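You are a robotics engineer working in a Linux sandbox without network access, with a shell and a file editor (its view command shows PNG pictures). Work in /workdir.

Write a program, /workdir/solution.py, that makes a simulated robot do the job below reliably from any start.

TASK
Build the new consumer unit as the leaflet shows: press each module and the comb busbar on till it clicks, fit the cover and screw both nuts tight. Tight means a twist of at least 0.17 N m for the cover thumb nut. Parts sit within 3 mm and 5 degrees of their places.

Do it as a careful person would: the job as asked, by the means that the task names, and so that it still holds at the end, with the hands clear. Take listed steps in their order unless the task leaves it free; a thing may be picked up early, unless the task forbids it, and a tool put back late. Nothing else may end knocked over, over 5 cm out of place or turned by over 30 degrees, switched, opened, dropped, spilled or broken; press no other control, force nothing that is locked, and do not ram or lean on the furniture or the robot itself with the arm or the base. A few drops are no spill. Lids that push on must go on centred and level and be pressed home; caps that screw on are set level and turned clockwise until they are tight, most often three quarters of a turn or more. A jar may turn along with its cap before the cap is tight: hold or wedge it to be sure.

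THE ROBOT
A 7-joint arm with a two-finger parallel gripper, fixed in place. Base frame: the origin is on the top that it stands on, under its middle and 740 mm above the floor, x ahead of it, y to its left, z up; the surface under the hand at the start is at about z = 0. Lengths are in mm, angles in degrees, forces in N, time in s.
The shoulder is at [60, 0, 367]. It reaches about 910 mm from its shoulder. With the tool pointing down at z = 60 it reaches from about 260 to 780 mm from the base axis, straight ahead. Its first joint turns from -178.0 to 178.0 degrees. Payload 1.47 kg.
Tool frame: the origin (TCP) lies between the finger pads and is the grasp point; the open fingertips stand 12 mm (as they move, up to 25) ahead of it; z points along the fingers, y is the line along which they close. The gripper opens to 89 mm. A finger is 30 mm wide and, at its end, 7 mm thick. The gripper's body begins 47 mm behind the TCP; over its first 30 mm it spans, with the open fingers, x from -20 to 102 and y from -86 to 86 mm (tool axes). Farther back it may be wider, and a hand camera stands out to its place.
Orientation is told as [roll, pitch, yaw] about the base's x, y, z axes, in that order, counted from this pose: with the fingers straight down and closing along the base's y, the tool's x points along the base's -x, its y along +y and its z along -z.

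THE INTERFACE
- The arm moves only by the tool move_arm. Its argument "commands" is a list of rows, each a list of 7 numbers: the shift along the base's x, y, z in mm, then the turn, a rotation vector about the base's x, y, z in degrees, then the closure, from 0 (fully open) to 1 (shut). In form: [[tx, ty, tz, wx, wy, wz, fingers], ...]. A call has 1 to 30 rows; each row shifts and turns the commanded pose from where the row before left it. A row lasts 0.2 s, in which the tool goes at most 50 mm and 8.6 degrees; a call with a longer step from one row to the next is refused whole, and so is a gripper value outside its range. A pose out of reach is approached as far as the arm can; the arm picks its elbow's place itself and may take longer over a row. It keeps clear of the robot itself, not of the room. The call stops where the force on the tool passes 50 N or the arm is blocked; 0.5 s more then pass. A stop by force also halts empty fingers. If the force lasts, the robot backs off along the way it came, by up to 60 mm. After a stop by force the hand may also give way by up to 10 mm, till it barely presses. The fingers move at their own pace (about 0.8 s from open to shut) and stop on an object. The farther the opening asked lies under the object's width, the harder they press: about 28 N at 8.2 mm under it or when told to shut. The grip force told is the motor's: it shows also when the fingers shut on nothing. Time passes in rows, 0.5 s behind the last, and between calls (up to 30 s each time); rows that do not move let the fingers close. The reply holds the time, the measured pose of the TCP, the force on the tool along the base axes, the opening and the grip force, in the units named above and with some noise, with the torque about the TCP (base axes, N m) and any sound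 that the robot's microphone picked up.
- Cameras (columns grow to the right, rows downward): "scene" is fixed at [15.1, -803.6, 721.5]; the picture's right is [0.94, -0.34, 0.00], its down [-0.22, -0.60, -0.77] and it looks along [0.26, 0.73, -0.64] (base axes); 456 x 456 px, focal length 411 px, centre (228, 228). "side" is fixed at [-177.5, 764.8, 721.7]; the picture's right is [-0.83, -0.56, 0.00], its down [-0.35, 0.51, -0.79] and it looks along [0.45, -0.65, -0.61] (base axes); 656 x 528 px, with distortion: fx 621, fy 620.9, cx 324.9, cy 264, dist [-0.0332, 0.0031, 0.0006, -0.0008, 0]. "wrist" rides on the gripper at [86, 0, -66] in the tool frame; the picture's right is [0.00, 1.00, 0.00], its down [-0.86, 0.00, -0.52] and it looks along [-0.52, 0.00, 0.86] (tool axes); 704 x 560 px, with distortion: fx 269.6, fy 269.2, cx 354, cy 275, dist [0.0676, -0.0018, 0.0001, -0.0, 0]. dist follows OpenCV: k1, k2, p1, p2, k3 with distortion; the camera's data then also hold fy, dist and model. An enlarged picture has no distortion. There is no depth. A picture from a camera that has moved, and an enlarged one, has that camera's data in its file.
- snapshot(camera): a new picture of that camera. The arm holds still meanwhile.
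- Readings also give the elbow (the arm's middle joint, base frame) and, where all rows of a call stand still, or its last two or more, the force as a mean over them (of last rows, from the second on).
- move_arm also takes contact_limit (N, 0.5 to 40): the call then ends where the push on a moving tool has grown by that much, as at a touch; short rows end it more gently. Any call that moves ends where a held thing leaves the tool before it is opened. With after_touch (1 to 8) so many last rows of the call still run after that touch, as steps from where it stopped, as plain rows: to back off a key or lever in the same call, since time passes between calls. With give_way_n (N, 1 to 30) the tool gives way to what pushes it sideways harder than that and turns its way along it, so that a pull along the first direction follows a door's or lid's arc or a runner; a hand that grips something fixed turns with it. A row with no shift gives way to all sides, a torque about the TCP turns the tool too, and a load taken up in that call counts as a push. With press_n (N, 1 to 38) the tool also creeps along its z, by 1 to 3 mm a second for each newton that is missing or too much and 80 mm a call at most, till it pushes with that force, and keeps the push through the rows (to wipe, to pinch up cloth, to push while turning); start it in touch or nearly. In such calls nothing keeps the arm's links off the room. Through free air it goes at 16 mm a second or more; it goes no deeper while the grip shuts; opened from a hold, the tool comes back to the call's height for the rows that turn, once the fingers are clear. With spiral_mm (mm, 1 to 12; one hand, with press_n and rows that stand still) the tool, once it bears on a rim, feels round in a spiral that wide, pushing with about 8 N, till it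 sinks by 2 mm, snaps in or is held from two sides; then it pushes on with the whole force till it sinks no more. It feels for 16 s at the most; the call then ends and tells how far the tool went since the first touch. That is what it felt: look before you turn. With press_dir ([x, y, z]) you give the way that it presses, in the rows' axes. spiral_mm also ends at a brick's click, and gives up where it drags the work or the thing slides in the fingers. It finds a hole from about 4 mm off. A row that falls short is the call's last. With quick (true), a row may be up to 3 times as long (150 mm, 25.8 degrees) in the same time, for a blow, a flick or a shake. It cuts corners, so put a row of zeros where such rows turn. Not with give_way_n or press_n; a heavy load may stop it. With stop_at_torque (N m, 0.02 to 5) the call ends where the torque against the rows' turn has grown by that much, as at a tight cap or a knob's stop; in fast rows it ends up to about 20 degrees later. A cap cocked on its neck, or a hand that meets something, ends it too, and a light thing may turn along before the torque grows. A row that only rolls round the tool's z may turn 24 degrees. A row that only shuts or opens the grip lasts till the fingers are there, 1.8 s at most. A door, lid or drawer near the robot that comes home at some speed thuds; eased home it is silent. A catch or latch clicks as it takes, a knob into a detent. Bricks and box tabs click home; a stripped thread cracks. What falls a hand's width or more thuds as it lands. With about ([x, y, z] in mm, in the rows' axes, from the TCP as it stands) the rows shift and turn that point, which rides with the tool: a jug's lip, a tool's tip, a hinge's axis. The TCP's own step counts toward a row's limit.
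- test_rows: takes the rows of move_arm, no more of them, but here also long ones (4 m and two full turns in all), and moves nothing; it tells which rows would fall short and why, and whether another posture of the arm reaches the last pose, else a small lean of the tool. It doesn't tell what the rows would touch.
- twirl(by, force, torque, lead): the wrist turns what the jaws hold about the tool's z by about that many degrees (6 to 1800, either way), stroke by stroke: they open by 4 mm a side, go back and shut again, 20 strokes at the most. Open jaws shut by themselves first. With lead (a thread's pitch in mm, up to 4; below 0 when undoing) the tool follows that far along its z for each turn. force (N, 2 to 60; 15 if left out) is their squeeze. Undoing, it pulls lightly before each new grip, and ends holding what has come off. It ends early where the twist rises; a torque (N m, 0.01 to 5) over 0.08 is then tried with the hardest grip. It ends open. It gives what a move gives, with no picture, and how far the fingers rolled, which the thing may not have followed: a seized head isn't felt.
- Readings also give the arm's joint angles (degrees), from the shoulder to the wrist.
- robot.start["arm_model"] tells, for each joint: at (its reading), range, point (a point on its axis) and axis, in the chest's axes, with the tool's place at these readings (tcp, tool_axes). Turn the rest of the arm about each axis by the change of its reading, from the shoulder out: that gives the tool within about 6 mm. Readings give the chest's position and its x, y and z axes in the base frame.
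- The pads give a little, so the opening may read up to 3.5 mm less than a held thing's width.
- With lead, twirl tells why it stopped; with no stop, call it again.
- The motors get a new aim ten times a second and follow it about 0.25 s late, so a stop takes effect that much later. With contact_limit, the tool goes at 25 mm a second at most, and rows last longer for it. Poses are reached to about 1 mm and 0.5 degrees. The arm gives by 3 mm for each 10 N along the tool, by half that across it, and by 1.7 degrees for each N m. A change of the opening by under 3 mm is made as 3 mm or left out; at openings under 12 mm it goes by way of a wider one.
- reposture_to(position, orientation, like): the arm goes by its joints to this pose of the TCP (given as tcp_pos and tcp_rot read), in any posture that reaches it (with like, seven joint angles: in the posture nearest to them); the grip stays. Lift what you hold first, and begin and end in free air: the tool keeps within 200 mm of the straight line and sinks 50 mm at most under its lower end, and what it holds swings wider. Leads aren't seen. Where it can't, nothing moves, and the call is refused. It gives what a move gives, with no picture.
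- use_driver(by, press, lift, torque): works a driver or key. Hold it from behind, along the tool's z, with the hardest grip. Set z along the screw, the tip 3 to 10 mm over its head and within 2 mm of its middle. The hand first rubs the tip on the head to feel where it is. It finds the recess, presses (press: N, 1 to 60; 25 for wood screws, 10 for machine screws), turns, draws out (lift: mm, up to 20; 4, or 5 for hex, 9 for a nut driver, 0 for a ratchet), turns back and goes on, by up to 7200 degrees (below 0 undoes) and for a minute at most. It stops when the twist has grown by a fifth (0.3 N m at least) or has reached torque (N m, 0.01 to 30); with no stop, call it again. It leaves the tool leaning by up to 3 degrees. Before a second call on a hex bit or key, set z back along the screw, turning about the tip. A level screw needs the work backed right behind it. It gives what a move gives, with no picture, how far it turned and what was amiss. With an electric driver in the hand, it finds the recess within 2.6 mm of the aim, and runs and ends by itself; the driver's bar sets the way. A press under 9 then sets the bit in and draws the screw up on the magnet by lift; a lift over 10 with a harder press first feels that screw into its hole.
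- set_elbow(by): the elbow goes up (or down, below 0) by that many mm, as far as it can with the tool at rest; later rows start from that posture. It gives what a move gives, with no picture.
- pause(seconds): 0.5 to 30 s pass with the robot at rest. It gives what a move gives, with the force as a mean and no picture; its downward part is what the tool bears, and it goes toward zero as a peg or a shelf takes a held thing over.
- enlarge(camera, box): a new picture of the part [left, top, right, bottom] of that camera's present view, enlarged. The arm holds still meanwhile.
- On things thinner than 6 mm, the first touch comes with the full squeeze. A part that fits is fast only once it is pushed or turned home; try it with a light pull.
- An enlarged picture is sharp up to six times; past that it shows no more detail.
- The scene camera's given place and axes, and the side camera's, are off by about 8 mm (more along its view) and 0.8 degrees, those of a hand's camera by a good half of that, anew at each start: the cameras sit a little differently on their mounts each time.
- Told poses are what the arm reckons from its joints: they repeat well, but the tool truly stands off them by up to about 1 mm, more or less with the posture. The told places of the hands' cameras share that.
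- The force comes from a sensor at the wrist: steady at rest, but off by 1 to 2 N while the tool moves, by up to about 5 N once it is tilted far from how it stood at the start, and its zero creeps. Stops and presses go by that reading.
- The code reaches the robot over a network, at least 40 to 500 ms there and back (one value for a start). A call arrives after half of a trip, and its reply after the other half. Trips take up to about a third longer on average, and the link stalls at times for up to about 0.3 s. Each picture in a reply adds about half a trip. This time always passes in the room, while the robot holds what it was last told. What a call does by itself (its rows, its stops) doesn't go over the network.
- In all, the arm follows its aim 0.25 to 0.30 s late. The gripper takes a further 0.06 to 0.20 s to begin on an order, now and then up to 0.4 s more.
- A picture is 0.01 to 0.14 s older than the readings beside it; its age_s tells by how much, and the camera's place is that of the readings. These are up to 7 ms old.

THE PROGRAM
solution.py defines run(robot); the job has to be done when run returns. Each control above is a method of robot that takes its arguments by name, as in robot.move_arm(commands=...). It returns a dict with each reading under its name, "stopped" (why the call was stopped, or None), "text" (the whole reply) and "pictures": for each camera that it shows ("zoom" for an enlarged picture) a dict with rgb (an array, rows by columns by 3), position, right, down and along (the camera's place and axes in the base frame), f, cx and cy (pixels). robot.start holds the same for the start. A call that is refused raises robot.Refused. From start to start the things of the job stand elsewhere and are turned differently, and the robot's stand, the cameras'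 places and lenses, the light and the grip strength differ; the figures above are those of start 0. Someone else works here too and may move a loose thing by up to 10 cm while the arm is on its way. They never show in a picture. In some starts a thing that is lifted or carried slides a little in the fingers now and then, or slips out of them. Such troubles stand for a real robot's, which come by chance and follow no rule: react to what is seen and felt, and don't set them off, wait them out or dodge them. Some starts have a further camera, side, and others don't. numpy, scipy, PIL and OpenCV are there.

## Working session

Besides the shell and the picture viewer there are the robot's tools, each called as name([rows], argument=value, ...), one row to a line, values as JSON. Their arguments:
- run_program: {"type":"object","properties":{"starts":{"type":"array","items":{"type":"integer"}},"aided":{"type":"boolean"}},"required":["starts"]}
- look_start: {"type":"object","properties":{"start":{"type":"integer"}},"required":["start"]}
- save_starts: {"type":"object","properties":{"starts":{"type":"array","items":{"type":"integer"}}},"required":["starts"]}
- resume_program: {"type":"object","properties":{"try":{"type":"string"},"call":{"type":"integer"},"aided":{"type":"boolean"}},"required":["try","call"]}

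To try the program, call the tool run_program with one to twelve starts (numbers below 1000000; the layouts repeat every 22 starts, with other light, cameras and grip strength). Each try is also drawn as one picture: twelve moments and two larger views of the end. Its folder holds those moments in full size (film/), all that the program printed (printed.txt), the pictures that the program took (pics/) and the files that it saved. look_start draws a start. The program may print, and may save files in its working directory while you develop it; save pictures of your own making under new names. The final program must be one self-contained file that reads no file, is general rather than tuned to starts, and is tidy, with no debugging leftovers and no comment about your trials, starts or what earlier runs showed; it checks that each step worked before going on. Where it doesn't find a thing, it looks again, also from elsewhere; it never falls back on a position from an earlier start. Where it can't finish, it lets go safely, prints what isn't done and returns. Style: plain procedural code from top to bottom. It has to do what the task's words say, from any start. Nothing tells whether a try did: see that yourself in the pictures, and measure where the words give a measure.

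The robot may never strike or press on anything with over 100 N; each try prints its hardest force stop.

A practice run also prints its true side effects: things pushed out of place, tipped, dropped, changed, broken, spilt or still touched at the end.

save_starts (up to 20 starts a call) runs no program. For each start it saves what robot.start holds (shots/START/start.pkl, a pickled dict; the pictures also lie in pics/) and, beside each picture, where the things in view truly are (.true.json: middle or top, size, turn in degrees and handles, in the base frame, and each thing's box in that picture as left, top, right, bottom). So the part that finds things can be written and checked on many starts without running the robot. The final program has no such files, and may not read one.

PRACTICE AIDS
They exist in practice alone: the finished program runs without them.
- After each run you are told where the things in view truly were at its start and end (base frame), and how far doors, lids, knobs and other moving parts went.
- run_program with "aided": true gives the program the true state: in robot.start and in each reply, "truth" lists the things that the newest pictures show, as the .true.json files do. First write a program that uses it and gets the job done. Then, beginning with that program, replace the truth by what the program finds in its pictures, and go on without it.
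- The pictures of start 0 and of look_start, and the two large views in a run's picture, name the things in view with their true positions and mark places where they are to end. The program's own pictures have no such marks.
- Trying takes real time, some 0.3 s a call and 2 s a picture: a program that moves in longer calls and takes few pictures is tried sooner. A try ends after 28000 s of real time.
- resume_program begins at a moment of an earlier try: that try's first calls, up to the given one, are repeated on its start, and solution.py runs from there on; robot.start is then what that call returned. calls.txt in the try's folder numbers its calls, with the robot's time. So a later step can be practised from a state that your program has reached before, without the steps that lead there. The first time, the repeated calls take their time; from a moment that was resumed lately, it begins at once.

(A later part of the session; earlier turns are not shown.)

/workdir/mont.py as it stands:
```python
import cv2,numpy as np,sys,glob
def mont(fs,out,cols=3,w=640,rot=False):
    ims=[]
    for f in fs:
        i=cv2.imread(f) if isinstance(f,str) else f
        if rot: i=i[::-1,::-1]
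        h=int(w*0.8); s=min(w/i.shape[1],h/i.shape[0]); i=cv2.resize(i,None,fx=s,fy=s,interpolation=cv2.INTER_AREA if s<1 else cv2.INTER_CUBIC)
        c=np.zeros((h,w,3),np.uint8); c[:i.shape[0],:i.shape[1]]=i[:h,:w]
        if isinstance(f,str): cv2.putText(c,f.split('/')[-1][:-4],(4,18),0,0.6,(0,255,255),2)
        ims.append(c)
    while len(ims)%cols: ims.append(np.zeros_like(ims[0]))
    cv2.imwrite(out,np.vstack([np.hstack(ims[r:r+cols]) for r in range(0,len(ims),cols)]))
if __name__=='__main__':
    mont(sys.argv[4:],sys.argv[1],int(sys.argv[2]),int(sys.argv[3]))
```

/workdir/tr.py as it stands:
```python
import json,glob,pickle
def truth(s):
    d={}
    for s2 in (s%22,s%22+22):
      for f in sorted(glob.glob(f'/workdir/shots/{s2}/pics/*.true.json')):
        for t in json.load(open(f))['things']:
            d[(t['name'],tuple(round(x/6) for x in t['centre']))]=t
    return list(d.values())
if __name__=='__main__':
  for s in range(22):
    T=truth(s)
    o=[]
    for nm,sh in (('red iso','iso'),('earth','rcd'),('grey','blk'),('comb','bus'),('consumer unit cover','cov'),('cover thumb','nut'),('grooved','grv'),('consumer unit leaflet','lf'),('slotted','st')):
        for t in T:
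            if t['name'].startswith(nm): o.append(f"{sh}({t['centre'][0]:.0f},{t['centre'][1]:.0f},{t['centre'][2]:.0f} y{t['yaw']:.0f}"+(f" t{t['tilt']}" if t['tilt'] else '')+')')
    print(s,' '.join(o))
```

View /workdir/v/a.png

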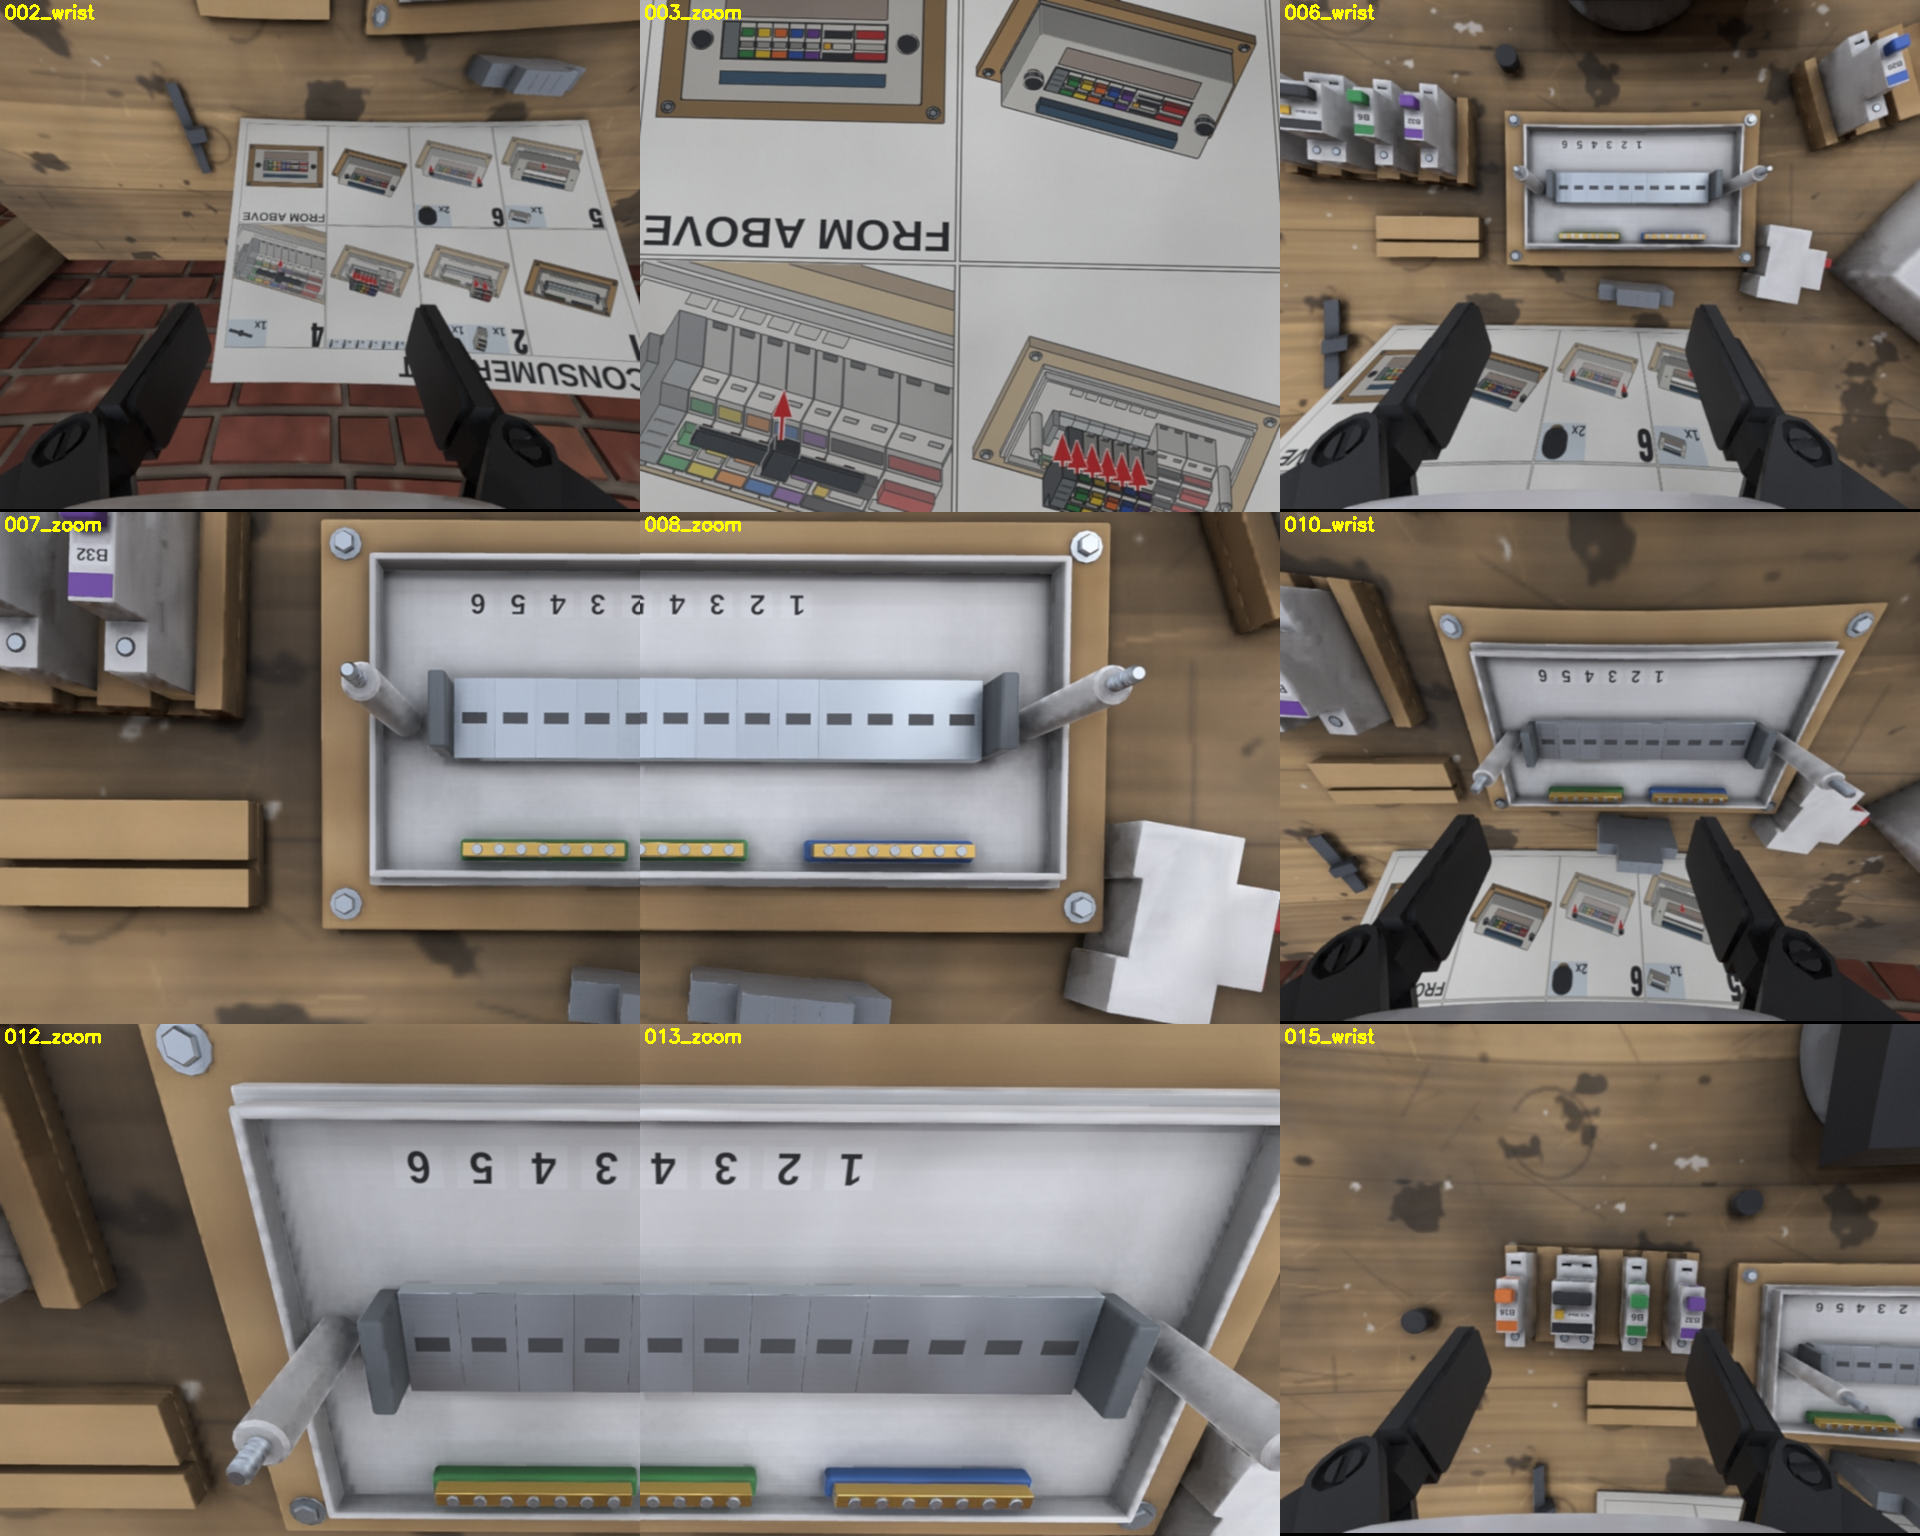

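View /workdir/v/b.png

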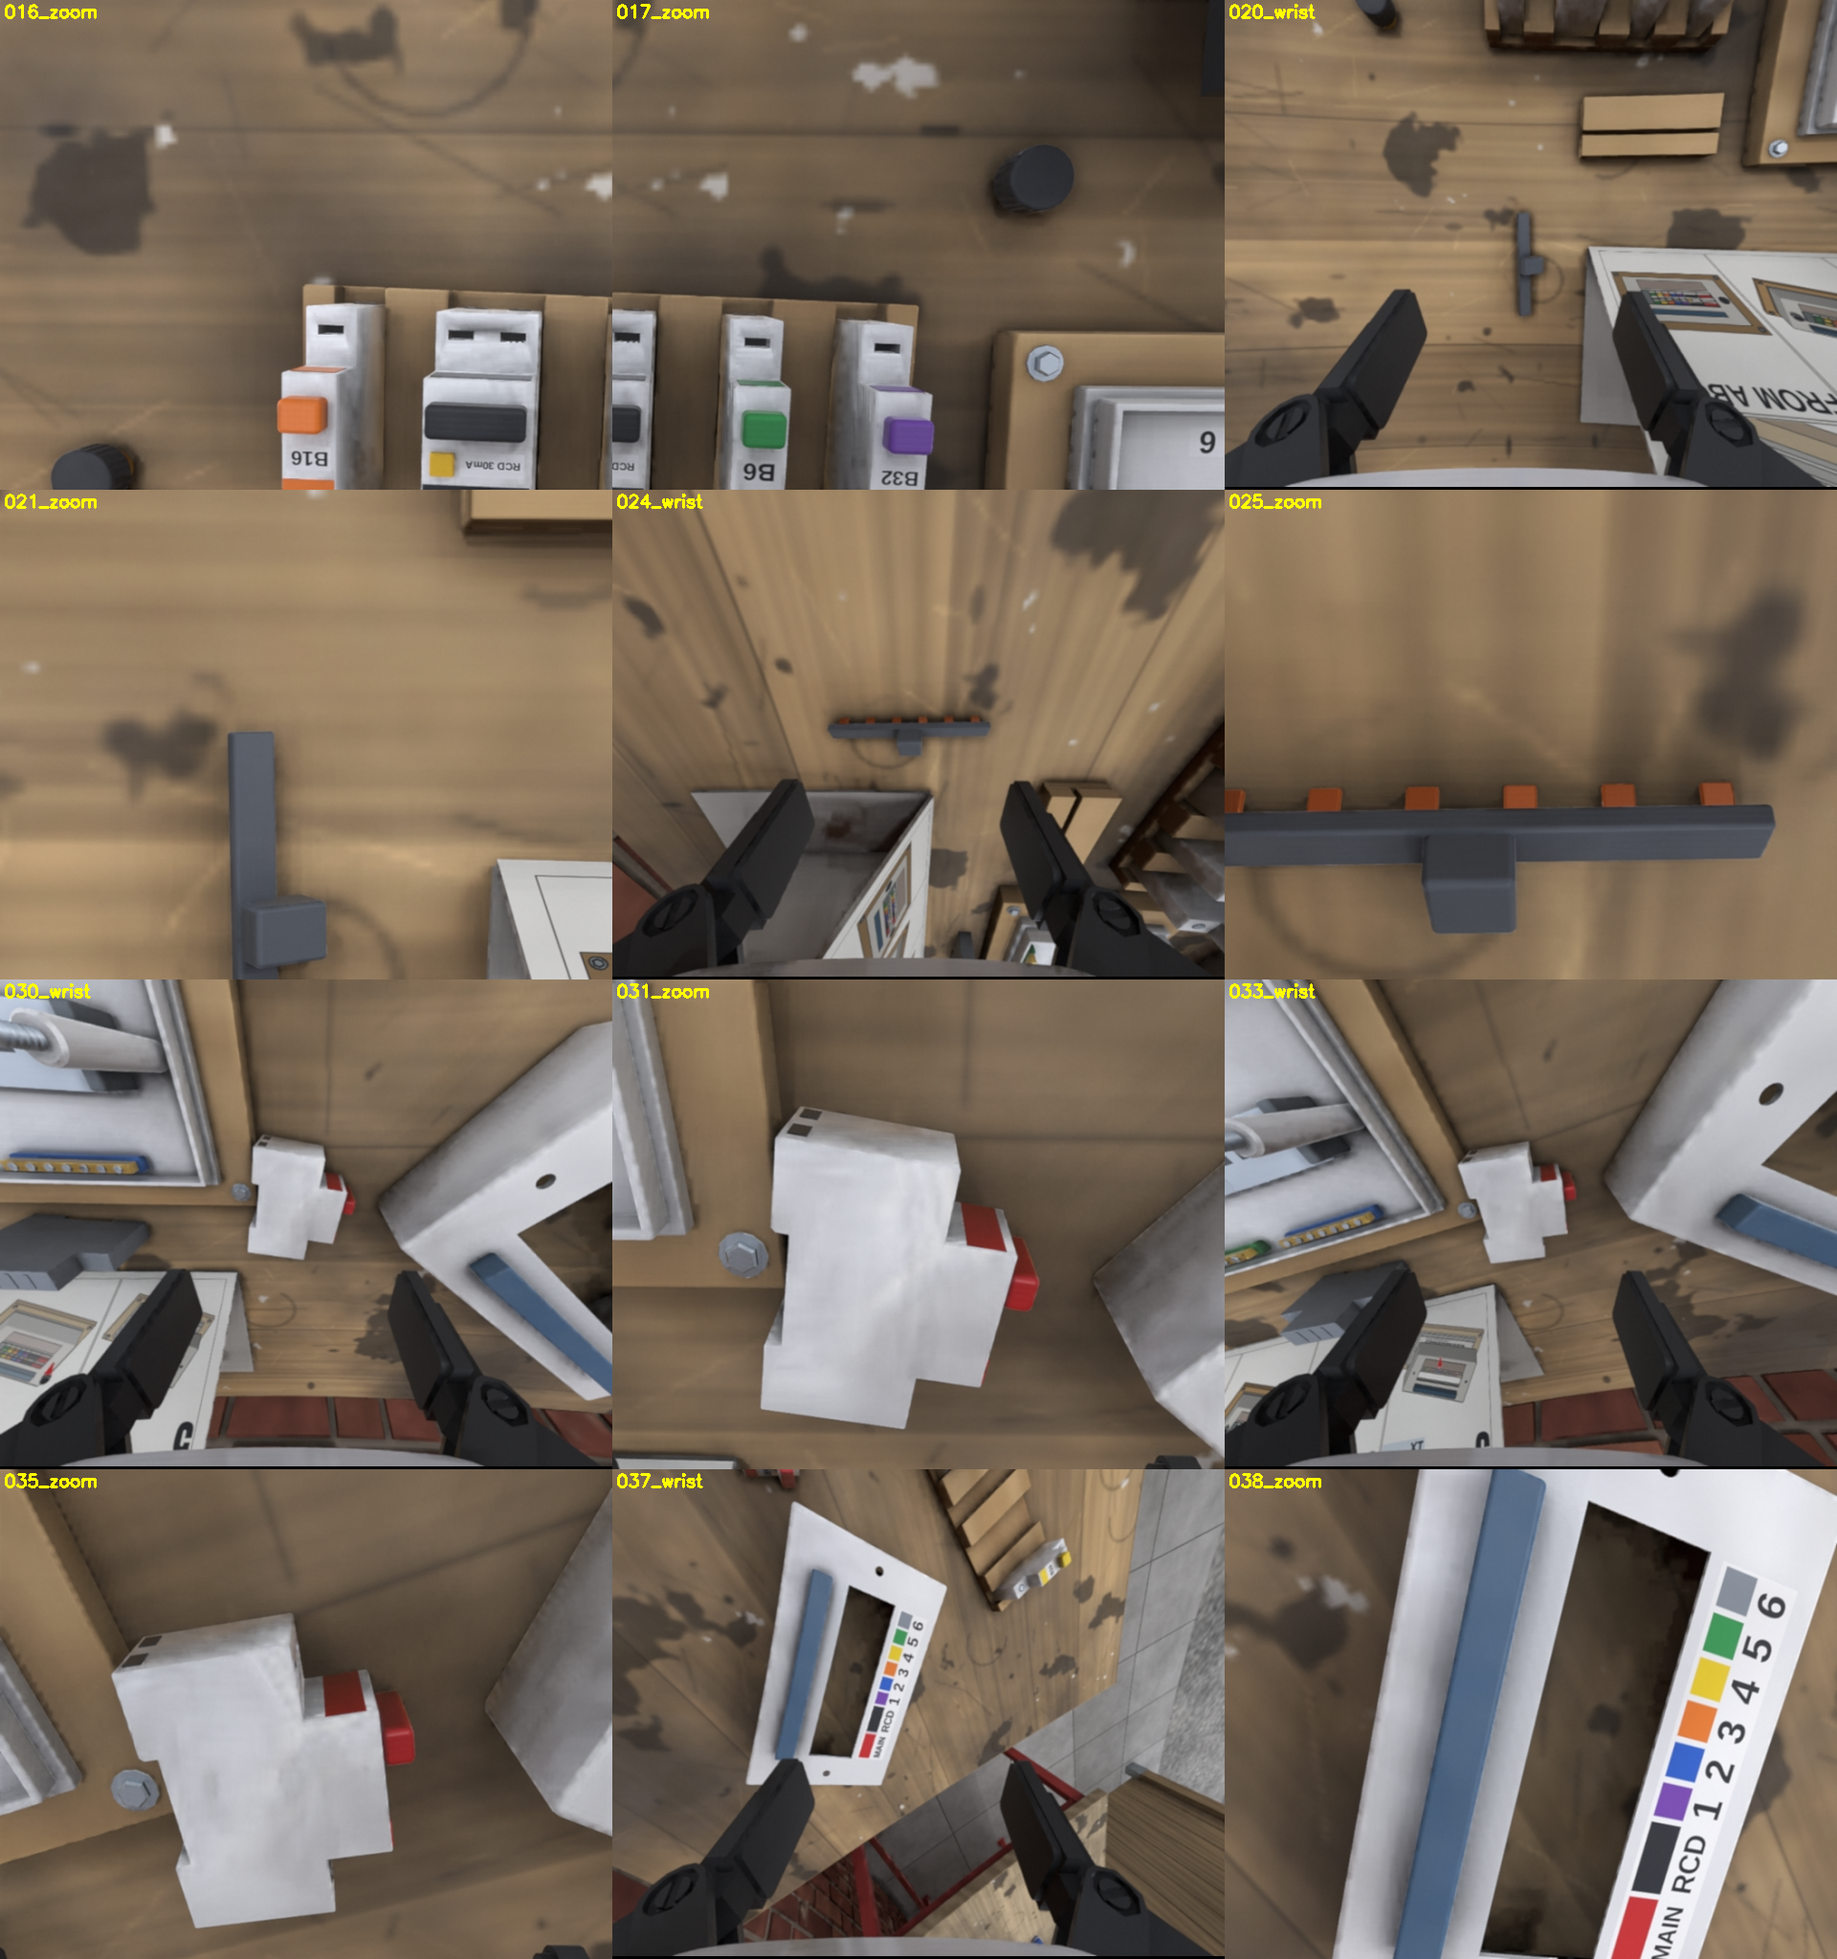

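```bash
cd /workdir; python3 -c "
import pickle,numpy as np
from tr import truth
for s in range(22):
    st=pickle.load(open(f'shots/{s}/start.pkl','rb')); m=st['arm_model']
    w=st['pictures']['wrist']
    p0=np.array(m['point'][0])
    rr=sorted((round(np.hypot(t['centre'][0]-p0[0],t['centre'][1]-p0[1])),t['name'][:9]) for t in truth(s))
    print(s,m['point'][0],m['axis'][0],[round(a) for a in m['at']],round(w['f']),w['rgb'].shape[:2],np.round(w['position']-st['tcp_pos']),rr[:2],rr[-2:])
print([ (s,list(pickle.load(open(f'shots/{s}/start.pkl','rb'))['pictures'])) for s in range(40) if len(pickle.load(open(f'shots/{s}/start.pkl','rb'))['pictures'])<3])
"
```

```text
0 [60.0, 0.0, 0.0] [0.0, 0.0, 1.0] [-100, -54, 68, 126, 48, 84, 129] 270 (560, 704) [-87.  -1.  67.] [(177, 'cover thu'), (276, 'blue togg')] [(550, 'consumer '), (569, 'comb busb')]
1 [60.0, 0.0, 0.0] [0.0, 0.0, 1.0] [57, -14, -25, 133, -7, 60, -144] 270 (560, 704) [-87.  -1.  67.] [(196, 'blue togg'), (212, 'grey blan')] [(626, 'cover thu'), (677, 'cover thu')]
2 [60.0, 0.0, 0.0] [0.0, 0.0, 1.0] [42, 6, 7, 116, -1, 58, -131] 270 (560, 704) [-85.   0.  67.] [(245, 'blue togg'), (282, 'cover thu')] [(553, 'cover thu'), (557, 'consumer ')]
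3 [60.0, 0.0, 0.0] [0.0, 0.0, 1.0] [93, -29, -69, 132, -31, 63, -138] 270 (560, 704) [-86.  -1.  67.] [(233, 'purple to'), (258, 'green tog')] [(601, 'consumer '), (609, 'red isola')]
4 [60.0, 0.0, 0.0] [0.0, 0.0, 1.0] [34, 4, 7, 113, -1, 63, -139] 270 (560, 704) [-87.   1.  67.] [(241, 'blue togg'), (269, 'grey blan')] [(592, 'cover thu'), (600, 'earth lea')]
5 [60.0, 0.0, 0.0] [0.0, 0.0, 1.0] [-100, -54, 72, 130, 51, 80, 128] 270 (560, 704) [-88.  -0.  67.] [(182, 'blue togg'), (223, 'slotted s')] [(573, 'earth lea'), (581, 'consumer ')]
6 [60.0, 0.0, 0.0] [0.0, 0.0, 1.0] [-49, -17, 5, 126, 2, 70, 135] 270 (560, 704) [-87.   1.  67.] [(169, 'blue togg'), (193, 'red isola')] [(763, 'cover thu'), (778, 'comb busb')]
7 [60.0, 0.0, 0.0] [0.0, 0.0, 1.0] [-59, -31, 5, 142, 3, 69, 125] 270 (560, 704) [-87.   1.  67.] [(199, 'blue togg'), (217, 'grey blan')] [(599, 'consumer '), (650, 'cover thu')]
8 [60.0, 0.0, 0.0] [0.0, 0.0, 1.0] [-48, -2, 2, 118, 0, 64, 134] 270 (560, 704) [-87.  -1.  67.] [(238, 'blue togg'), (283, 'grey blan')] [(569, 'consumer '), (605, 'earth lea')]
9 [60.0, 0.0, 0.0] [0.0, 0.0, 1.0] [-21, 4, -4, 119, 0, 57, 156] 270 (560, 704) [-85.   0.  67.] [(255, 'purple to'), (267, 'blue togg')] [(574, 'consumer '), (603, 'comb busb')]
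10 [60.0, 0.0, 0.0] [0.0, 0.0, 1.0] [-67, 4, -2, 115, 0, 61, 111] 270 (560, 704) [-85.  -0.  67.] [(188, 'cover thu'), (260, 'blue togg')] [(537, 'consumer '), (562, 'consumer ')]
11 [60.0, 0.0, 0.0] [0.0, 0.0, 1.0] [63, 7, 6, 108, -1, 64, -111] 270 (560, 704) [-86.   1.  67.] [(149, 'earth lea'), (197, 'green tog')] [(745, 'grey blan'), (816, 'consumer ')]
12 [60.0, 0.0, 0.0] [0.0, 0.0, 1.0] [68, 4, 7, 111, 0, 65, -105] 270 (560, 704) [-86.   0.  67.] [(226, 'purple to'), (231, 'cover thu')] [(626, 'grey blan'), (656, 'consumer ')]
13 [60.0, 0.0, 0.0] [0.0, 0.0, 1.0] [58, -39, -31, 142, -19, 73, -141] 270 (560, 704) [-86.  -1.  67.] [(175, 'slotted s'), (176, 'green tog')] [(749, 'red isola'), (753, 'consumer ')]
14 [60.0, 0.0, 0.0] [0.0, 0.0, 1.0] [67, -36, -36, 132, -21, 79, -139] 270 (560, 704) [-86.   1.  67.] [(179, 'blue togg'), (237, 'slotted s')] [(526, 'cover thu'), (620, 'earth lea')]
15 [60.0, 0.0, 0.0] [0.0, 0.0, 1.0] [-53, -4, 2, 127, 0, 58, 129] 270 (560, 704) [-86.  -1.  65.] [(181, 'blue togg'), (189, 'grey blan')] [(650, 'cover thu'), (721, 'earth lea')]
16 [60.0, 0.0, 0.0] [0.0, 0.0, 1.0] [43, -11, -9, 128, -2, 64, -145] 270 (560, 704) [-86.  -1.  67.] [(248, 'blue togg'), (302, 'slotted s')] [(569, 'earth lea'), (654, 'cover thu')]
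17 [60.0, 0.0, 0.0] [0.0, 0.0, 1.0] [-53, 4, 24, 118, -2, 58, 151] 270 (560, 704) [-86.   0.  67.] [(200, 'blue togg'), (223, 'grey blan')] [(678, 'earth lea'), (682, 'cover thu')]
18 [60.0, 0.0, 0.0] [0.0, 0.0, 1.0] [41, -11, 6, 127, 1, 64, -134] 270 (560, 704) [-86.  -1.  67.] [(124, 'cover thu'), (208, 'orange to')] [(756, 'consumer '), (779, 'grey blan')]
19 [60.0, 0.0, 0.0] [0.0, 0.0, 1.0] [85, -38, -68, 116, -35, 82, -152] 270 (560, 704) [-87.  -0.  67.] [(182, 'blue togg'), (207, 'red isola')] [(696, 'cover thu'), (746, 'cover thu')]
20 [60.0, 0.0, 0.0] [0.0, 0.0, 1.0] [51, -41, -43, 138, -27, 76, -157] 270 (560, 704) [-87.   1.  67.] [(210, 'blue togg'), (244, 'grey blan')] [(637, 'cover thu'), (702, 'cover thu')]
21 [60.0, 0.0, 0.0] [0.0, 0.0, 1.0] [-75, -24, 4, 134, 2, 70, 108] 270 (560, 704) [-88.  -0.  67.] [(185, 'blue togg'), (203, 'grey blan')] [(648, 'cover thu'), (749, 'earth lea')]
[]
```

look_start(start=18)

```text
time_s: 0.0
tcp_pos: [339.2, 304.6, 339.3]
tcp_rot: [0.0, -0.1, 0.0]
force: [0.0, 0.0, 0.0]
torque: [0.0, 0.0, 0.0]
finger_gap: 88.8
grip_force: 0.1
joint angles: [41.1, -11.2, 6.0, 126.8, 1.2, 64.3, -133.5]
elbow: [52.0, -0.1, 665.0]
chest position: [-0.3, 0.1, 367.0]
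chest axes: [[1.0, -0.0002, 0.0], [0.0002, 1.0, 0.0], [0.0, 0.0, 1.0]]
pictures: runs/005_start18/pics/000_scene.png, runs/005_start18/pics/000_wrist.png, runs/005_start18/pics/000_side.png
```

```bash
cd /workdir; python3 mont.py v/a.png 2 800 runs/005_start18/pics/000_scene.png runs/005_start18/pics/000_side.png shots/11/pics/000_side.png shots/33/pics/000_scene.png
```

```text
(no output)
```

View /workdir/v/a.png

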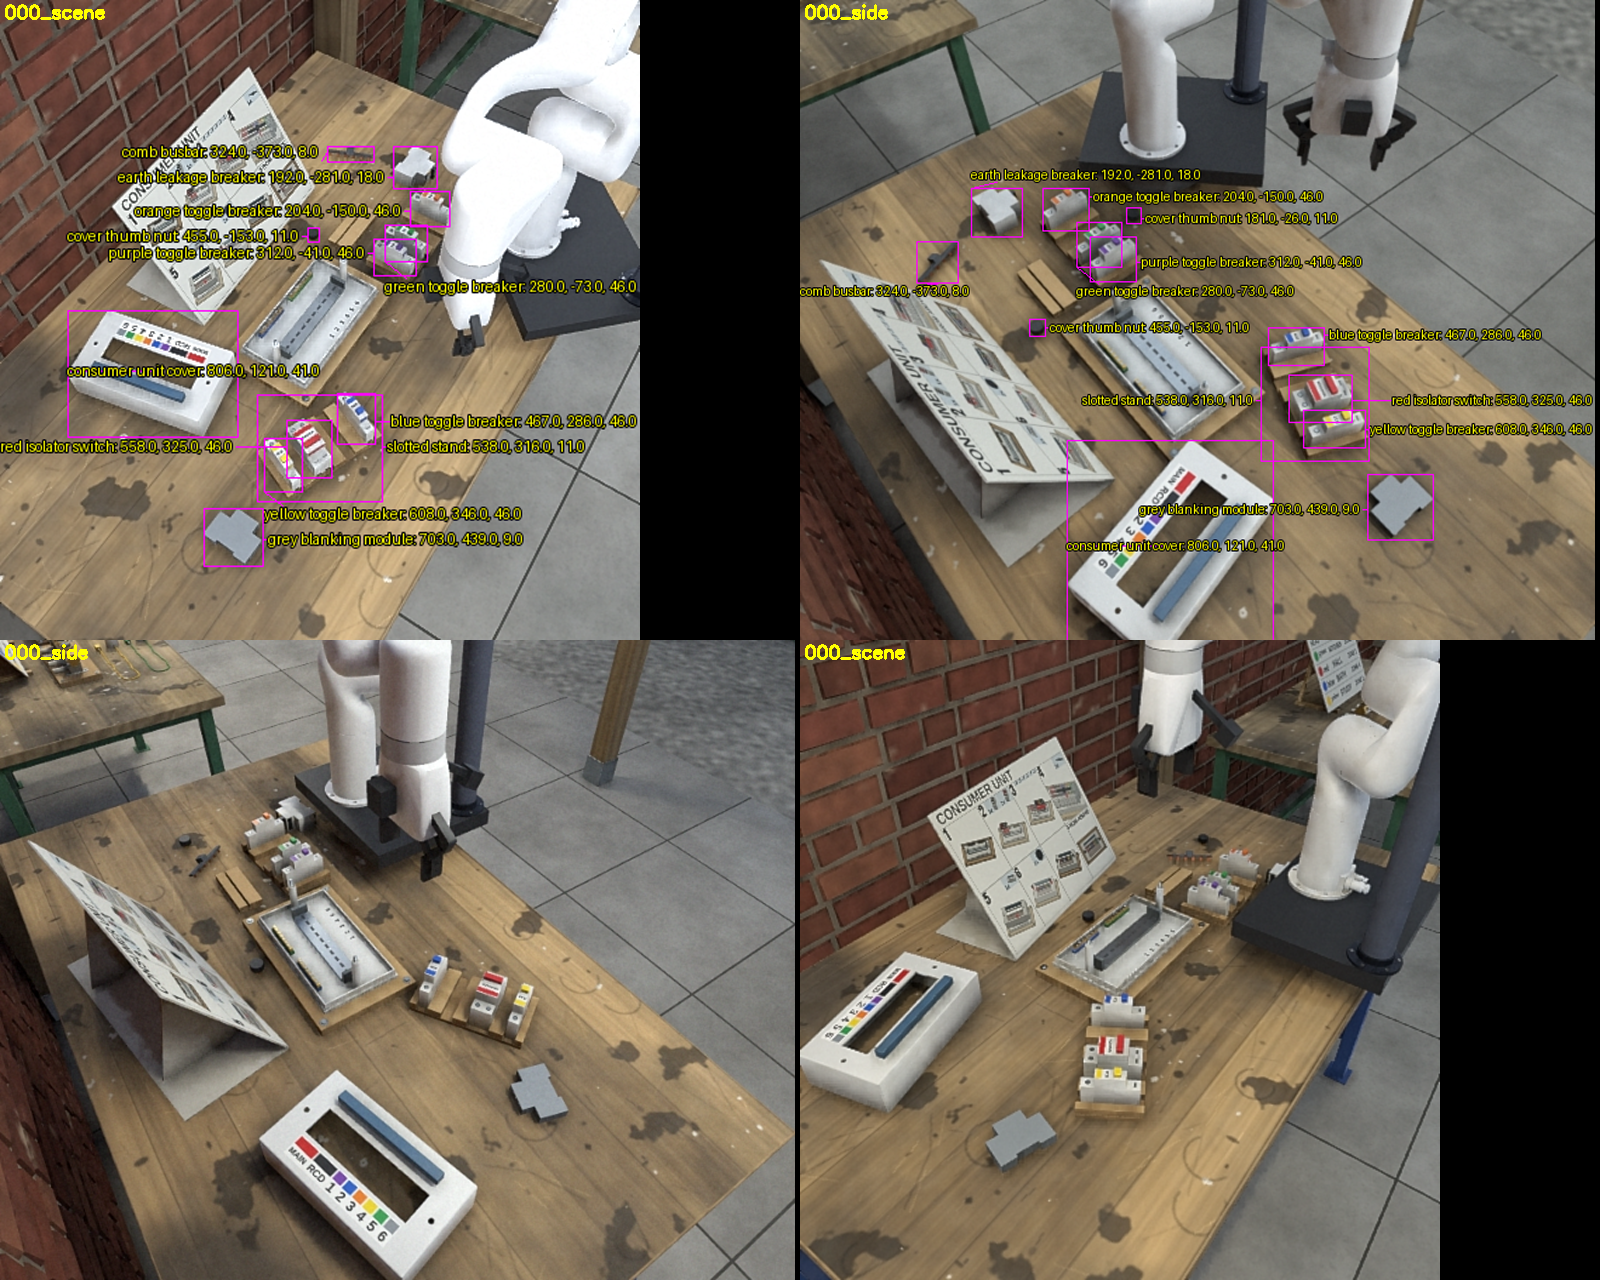

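```bash
cd /workdir
python3 - <<'E'
import pickle,numpy as np
from scipy.spatial.transform import Rotation as Rot
np.set_printoptions(precision=2,suppress=True)
for s in (0,1,6):
    st=pickle.load(open(f'shots/{s}/start.pkl','rb')); m=st['arm_model']
    P=np.array(m['point']);A=np.array(m['axis']);q=np.array(m['at']);tcp=np.array(m['tcp']);R=np.array(m['tool_axes']).T
    for i in range(7):
        r=Rot.from_rotvec(-A[i]/np.linalg.norm(A[i])*q[i],degrees=True).as_matrix(); c=P[i].copy()
        P[i+1:]=(P[i+1:]-c)@r.T+c; A[i+1:]=A[i+1:]@r.T; tcp=r@(tcp-c)+c; R=r@R
    print(np.c_[P,A],tcp,R,sep='\n')
E
```

```text
[[ 60.     0.     0.     0.     0.     1.  ]
 [ 60.     0.     0.     0.     1.     0.  ]
 [ 59.96   0.03 293.01  -0.     0.     1.  ]
 [112.39  -0.02 293.05  -0.     1.     0.  ]
 [ 34.83  -0.1  635.58  -0.    -0.     1.  ]
 [ 34.83  -0.1  635.58   0.     1.     0.  ]
 [-41.18  -0.06 732.55  -0.    -0.     1.  ]]
[-41.19  -0.05 882.35]
[[-1. -0. -0.]
 [ 0. -1. -0.]
 [-0. -0.  1.]]
[[ 60.     0.     0.     0.     0.     1.  ]
 [ 60.     0.     0.    -0.     1.     0.  ]
 [ 59.98  -0.03 292.99  -0.     0.     1.  ]
 [112.45   0.06 293.    -0.     1.    -0.  ]
 [ 34.95   0.05 635.49   0.     0.     1.  ]
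 [ 34.95   0.05 635.49  -0.     1.    -0.  ]
 [-41.09   0.04 732.46   0.     0.     1.  ]]
[-41.09   0.01 882.26]
[[-1. -0.  0.]
 [-0. -1.  0.]
 [ 0.  0.  1.]]
[[ 60.     0.     0.     0.     0.     1.  ]
 [ 60.     0.     0.     0.     1.     0.  ]
 [ 60.02  -0.04 293.04  -0.     0.     1.  ]
 [112.5    0.04 293.03  -0.     1.    -0.  ]
 [ 35.01   0.06 635.55  -0.     0.     1.  ]
 [ 35.01   0.06 635.55  -0.     1.    -0.  ]
 [-40.98   0.01 732.5   -0.     0.     1.  ]]
[-41.02   0.01 882.3 ]
[[-1.  0. -0.]
 [-0. -1.  0.]
 [-0.  0.  1.]]
```

```bash
mkdir -p /workdir/src; cd /workdir; cat > src/kin0.py <<'E'
import numpy as np, pickle, cv2
from scipy.spatial.transform import Rotation
def rot(v):
    return Rotation.from_rotvec(v, degrees=True).as_matrix()
def pose(R=np.eye(3), p=(0,0,0)):
    T=np.eye(4); T[:3,:3]=R; T[:3,3]=p; return T
DOWN=np.diag([-1.,1,-1])
JP=np.array([[60,0,367],[60,0,367],[60,0,660],[112.5,0,660],[35,0,1002.5],[35,0,1002.5],[-41,0,1099.5]],float)
JA=np.array([[0,0,1],[0,1,0]]*3+[[0,0,1]],float)
TOOL0=pose(np.diag([-1.,-1,1]),(-41,0,1249.3))
LO=np.array([-175,-116,-175,-3,-175,-95,-175.]);HI=np.array([175,118,175,181,175,178,175.])
def fk(q):
    q=np.atleast_2d(q); n=len(q); R=np.tile(np.eye(3),(n,1,1)); t=np.zeros((n,3)); P=[];A=[]
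    for i in range(7):
        P.append(R@JP[i]+t); A.append(R@JA[i])
        R=R@rot(q[:,i,None]*JA[i]); t=P[-1]-R@JP[i]
    T=np.tile(np.eye(4),(n,1,1)); T[:,:3,:3]=R@TOOL0[:3,:3]; T[:,:3,3]=R@TOOL0[:3,3]+t
    return T,np.stack(P,1),np.stack(A,1)
def ik(G,q,it=40):
    q=np.atleast_2d(q).astype(float).copy()
    for _ in range(it):
        T,P,A=fk(q)
        e=np.c_[G[...,:3,3]-T[:,:3,3],200*Rotation.from_matrix(G[...,:3,:3]@T[:,:3,:3].transpose(0,2,1)).as_rotvec()]
        J=np.concatenate([np.cross(A,T[:,None,:3,3]-P),200*A],2).transpose(0,2,1)*np.array([1,1,.05,1,1,1,1])
        d=(J.transpose(0,2,1)@np.linalg.solve(J@J.transpose(0,2,1)+100*np.eye(6),e[...,None]))[...,0]*np.array([1,1,.05,1,1,1,1])
        d=np.degrees(d); d*=np.minimum(1,25/np.abs(d).max(1,keepdims=True).clip(1e-9))
        q+=d; q[:,6]=(q[:,6]+180)%360-180; q=q.clip(LO,HI)
    return q,np.linalg.norm(e,axis=1)
def seed(G):
    p=G[:3,3]-247*G[:3,2]; az=np.degrees(np.arctan2(p[1],p[0]-60))
    q=np.tile([az,5,0,115,0,60,0.],(4,1)); q[:,6]=[-135,-45,45,135]; return q
def solve(G):
    q,e=ik(G,seed(G)); i=np.argmin(e); return q[i],e[i]
def tool_of(r):
    return pose(Rotation.from_euler('xyz',r['tcp_rot'],degrees=True).as_matrix()@DOWN,r['tcp_pos'])
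def euler(T):
    return Rotation.from_matrix(T[:3,:3]@DOWN).as_euler('xyz',degrees=True)
def tp(p,yaw=0,pitch=0,roll=0):
    return pose(rot([0,0,yaw])@rot([0,pitch,0])@rot([roll,0,0])@DOWN,p)
CAM=pose(np.array([[0,1,0],[-.857,0,-.515],[-.515,0,.857]]).T,(86,0,-66))
def look_at(pt,dist,yaw,elev=90):
    R=tp((0,0,0),yaw,31-(90-elev))[:3,:3]
    return pose(R,np.array(pt)-dist*(R@CAM[:3,2])-R@CAM[:3,3])
S={}
def brief(r): return ' | '.join(l for l in r['text'].split('\n') if not l.startswith(('chest','elbow','joints allow')))
def rp(robot,G,like=None):
    if like is None:
        like,e=solve(G)
        if e>1: print('ik err',e)
    try: r=robot.reposture_to(position=G[:3,3].tolist(),orientation=euler(G).tolist(),like=list(map(float,like)))
    except robot.Refused as ex:
        print('REFUSED',ex,like.round()); return None
    S['r']=r; return r
def mv(robot,G,g=0,speed=45,hold=0,**kw):
    T=tool_of(S['r']); d=G[:3,3]-T[:3,3]; w=Rotation.from_matrix(G[:3,:3]@T[:3,:3].T).as_rotvec(degrees=True)
    n=int(max(np.linalg.norm(d)/speed,np.linalg.norm(w)/8))+1
    r=robot.move_arm(commands=[[*map(float,d/n),*map(float,w/n),g]]*n+[[0]*6+[g]]*hold,**kw); S['r']=r; return r
def err(G):
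    T=tool_of(S['r']); return (T[:3,3]-G[:3,3]).round(2),Rotation.from_matrix(T[:3,:3]@G[:3,:3].T).as_rotvec(degrees=True).round(2)
E
cat > src/e1.py <<'E'
def run(robot):
    import time
    S['r']=robot.start; out=[]
    def shot(tag,box=None):
        r=robot.snapshot(camera='wrist') if box is None else robot.enlarge(camera='wrist',box=box)
        out.append((tag,tool_of(S['r']),r['pictures']['wrist' if box is None else 'zoom'],S['r']['finger_gap'],{k:v for k,v in r.items() if k!='pictures'}))
    B=(320,-40,20)
    for yaw,elev,dist in ((10,90,330),(90,90,300),(180,90,300),(-90,90,300),(10,60,330),(90,55,300),(-90,55,300),(135,60,300),(-45,55,300)):
        G=look_at(B,dist,yaw,elev); q,e=solve(G)
        t0=time.time(); r=rp(robot,G,q)
        if r is None: continue
        print(q.round(1),err(G),round(time.time()-t0,1),brief(r))
        shot('base'); shot('base',[194,147,354,275]); shot('base',[354,147,514,275]); shot('base',[194,275,354,403]); shot('base',[354,275,514,403])
    G=tp((320,-40,200),90); rp(robot,G); print(err(G))
    for k in range(3): mv(robot,G); print('fix',err(G))
    for d in (.2,.2,.2,.5,.5,-.3,-.3,-1,0,0):
        r=robot.move_arm(commands=[[d,0,0,0,0,0,0]]); S['r']=r; print(d,err(G),r['time_s'])
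    r=robot.pause(seconds=1); print(r['text'])
    for g in (0,.2,.35,.5,.7,.9,1):
        r=robot.move_arm(commands=[[0,0,0,0,0,0,g]]*2); S['r']=r; print(g,r['finger_gap'],r['grip_force'],r['time_s'],err(G))
        shot('finger')
    print(robot.test_rows(commands=[[-150,0,-150,0,0,0,0]]))
    pickle.dump(out,open('o.pkl','wb'))
E
cat src/kin0.py src/e1.py > solution.py
```

```text
(no output)
```

run_program(starts=[0])

```text
start 0: the program ran to its end; ended at 100 s after 84 calls; force stops 0; side effects: none; picture: runs/006_start0/film.png
truly, at the start (base frame, mm): consumer unit cover middle [438.0, 400.0, 41.0], turned -131.0 degrees; red isolator switch middle [402.0, 190.0, 18.0], turned -21.0 degrees; earth leakage breaker middle [250.0, -319.0, 46.0], turned -92.0 degrees; purple toggle breaker middle [254.0, -220.0, 46.0], turned -92.0 degrees; blue toggle breaker middle [206.0, 234.0, 46.0], turned -71.0 degrees; orange toggle breaker middle [249.0, -373.0, 46.0], turned -92.0 degrees; yellow toggle breaker middle [157.0, 379.0, 46.0], turned -71.0 degrees; green toggle breaker middle [252.0, -265.0, 46.0], turned -92.0 degrees; grey blanking module middle [436.0, 5.0, 33.0], turned 175.0 degrees; comb busbar middle [501.0, -359.0, 8.0], turned -179.0 degrees; cover thumb nut middle [278.0, -487.0, 11.0], turned -137.0 degrees; cover thumb nut middle [154.0, -150.0, 11.0], turned 132.0 degrees; consumer unit leaflet middle [582.0, -90.0, 133.0], turned -91.0 degrees; grooved block middle [370.0, -250.0, 8.0], turned -90.0 degrees; slotted stand middle [251.0, -296.0, 11.0], turned -92.0 degrees
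truly, at the end (base frame, mm): consumer unit cover middle [438.0, 400.0, 41.0], turned -131.0 degrees; red isolator switch middle [402.0, 190.0, 18.0], turned -21.0 degrees; earth leakage breaker middle [250.0, -319.0, 46.0], turned -92.0 degrees; purple toggle breaker middle [254.0, -220.0, 46.0], turned -92.0 degrees; blue toggle breaker middle [206.0, 234.0, 46.0], turned -71.0 degrees; orange toggle breaker middle [249.0, -373.0, 46.0], turned -92.0 degrees; yellow toggle breaker middle [157.0, 379.0, 46.0], turned -71.0 degrees; green toggle breaker middle [252.0, -265.0, 46.0], turned -92.0 degrees; grey blanking module middle [436.0, 5.0, 33.0], turned 175.0 degrees; comb busbar middle [501.0, -359.0, 8.0], turned -179.0 degrees; cover thumb nut middle [278.0, -487.0, 11.0], turned -137.0 degrees; cover thumb nut middle [154.0, -150.0, 11.0], turned 132.0 degrees; consumer unit leaflet middle [582.0, -90.0, 133.0], turned -91.0 degrees; grooved block middle [370.0, -250.0, 8.0], turned -90.0 degrees; slotted stand middle [251.0, -296.0, 11.0], turned -92.0 degrees; slotted stand middle [181.0, 306.0, 11.0], turned -71.0 degrees
0.04, -0.04,  0.14]), array([ 0.07, -0.21, -0.09])) 2.1 time_s: 59.5 | tcp_pos: [262.3, 17.7, 206.0] | tcp_rot: [0.2, -4.1, -45.1] | force: [0.2, 0.0, 0.0] | torque: [0.0, 0.03, 0.0] | finger_gap: 88.7 | grip_force: 0.0 | joint angles: [9.1, -55.4, -1.6, 179.5, -5.6, 53.4, -123.5]
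(array([-0.1,  0.3,  0. ]), array([-0.1,  0. ,  0. ]))
fix (array([-0.1,  0.3,  0. ]), array([-0.1, -0.1,  0. ]))
fix (array([ 0.5, -1.1, -0.2]), array([-0.1, -0.1,  0. ]))
fix (array([ 0. ,  0.1, -0.2]), array([0.5, 0.2, 0. ]))
0.2 (array([ 0. ,  0.1, -0.2]), array([0.5, 0.2, 0. ])) 72.2
0.2 (array([ 0. ,  0.1, -0.2]), array([0.5, 0.2, 0. ])) 73.4
0.2 (array([ 0. ,  0.1, -0.2]), array([0.5, 0.2, 0. ])) 74.5
0.5 (array([ 1.3,  0.7, -0.2]), array([0.5, 0.3, 0. ])) 75.7
0.5 (array([ 1.4,  0.7, -0.2]), array([0.5, 0.2, 0. ])) 76.8
-0.3 (array([ 1.4,  0.7, -0.2]), array([0.5, 0.2, 0. ])) 78.0
-0.3 (array([ 1.3,  0.7, -0.2]), array([0.5, 0.2, 0. ])) 79.2
-1 (array([-0.1,  0. , -0.2]), array([0.5, 0.2, 0. ])) 80.3
0 (array([-0.1,  0.1, -0.2]), array([0.5, 0.2, 0. ])) 81.4
0 (array([-0.1,  0.1, -0.2]), array([0.5, 0.2, 0. ])) 82.5
time_s: 84.4
tcp_pos: [319.9, -39.9, 199.8]
tcp_rot: [0.2, -0.5, 90.0]
force: [0.2, 0.2, 0.1]
mean force: [0.11, 0.09, -0.05]
torque: [-0.03, 0.03, 0.01]
finger_gap: 88.7
grip_force: 0.0
joint angles: [-10.2, -29.8, 1.4, 167.3, 1.7, 42.8, 79.8]
elbow: [-38.1, 19.1, 646.9]
chest position: [-0.1, 0.0, 367.0]
chest axes: [[1.0, 0.0, 0.0], [0.0, 1.0, 0.0], [0.0, 0.0, 1.0]]
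0 88.7 0.1 85.8 (array([-0.1,  0.1, -0.2]), array([0.5, 0.2, 0. ]))
0.2 70.9 0.1 88.0 (array([-0.1, -0.1,  0.7]), array([0.5, 0.2, 0. ]))
0.35 58.0 0.0 90.3 (array([-0.1, -0.1,  0.7]), array([0.5, 0.2, 0. ]))
0.5 44.1 0.1 92.4 (array([-0.1, -0.1,  0.7]), array([0.5, 0.2, 0. ]))
0.7 26.8 0.0 94.9 (array([-0.1, -0.1,  0.6]), array([0.5, 0.2, 0. ]))
0.9 8.0 0.1 97.0 (array([-0.1, -0.1,  0.6]), array([0.5, 0.2, 0. ]))
1 0.0 22.3 99.2 (array([-0.1, -0.1,  0.6]), array([0.5, 0.2, 0. ]))
{'stopped': None, 'text': 'would fall short: row 1 (row 1: joint 4 at its end (1 is at the shoulder); short by 83.0 mm and 0.0 degrees; no clear posture reaches the last pose from here; it does with the tool turned by [0.0, 30.0, 0.0] degrees about the base axes)', 'would fall short': 'row 1 (row 1: joint 4 at its end (1 is at the shoulder); short by 83.0 mm and 0.0 degrees; no clear posture reaches the last pose from here; it does with the tool turned by [0.0, 30.0, 0.0] degrees about the base axes)', 'pictures': {}}
```

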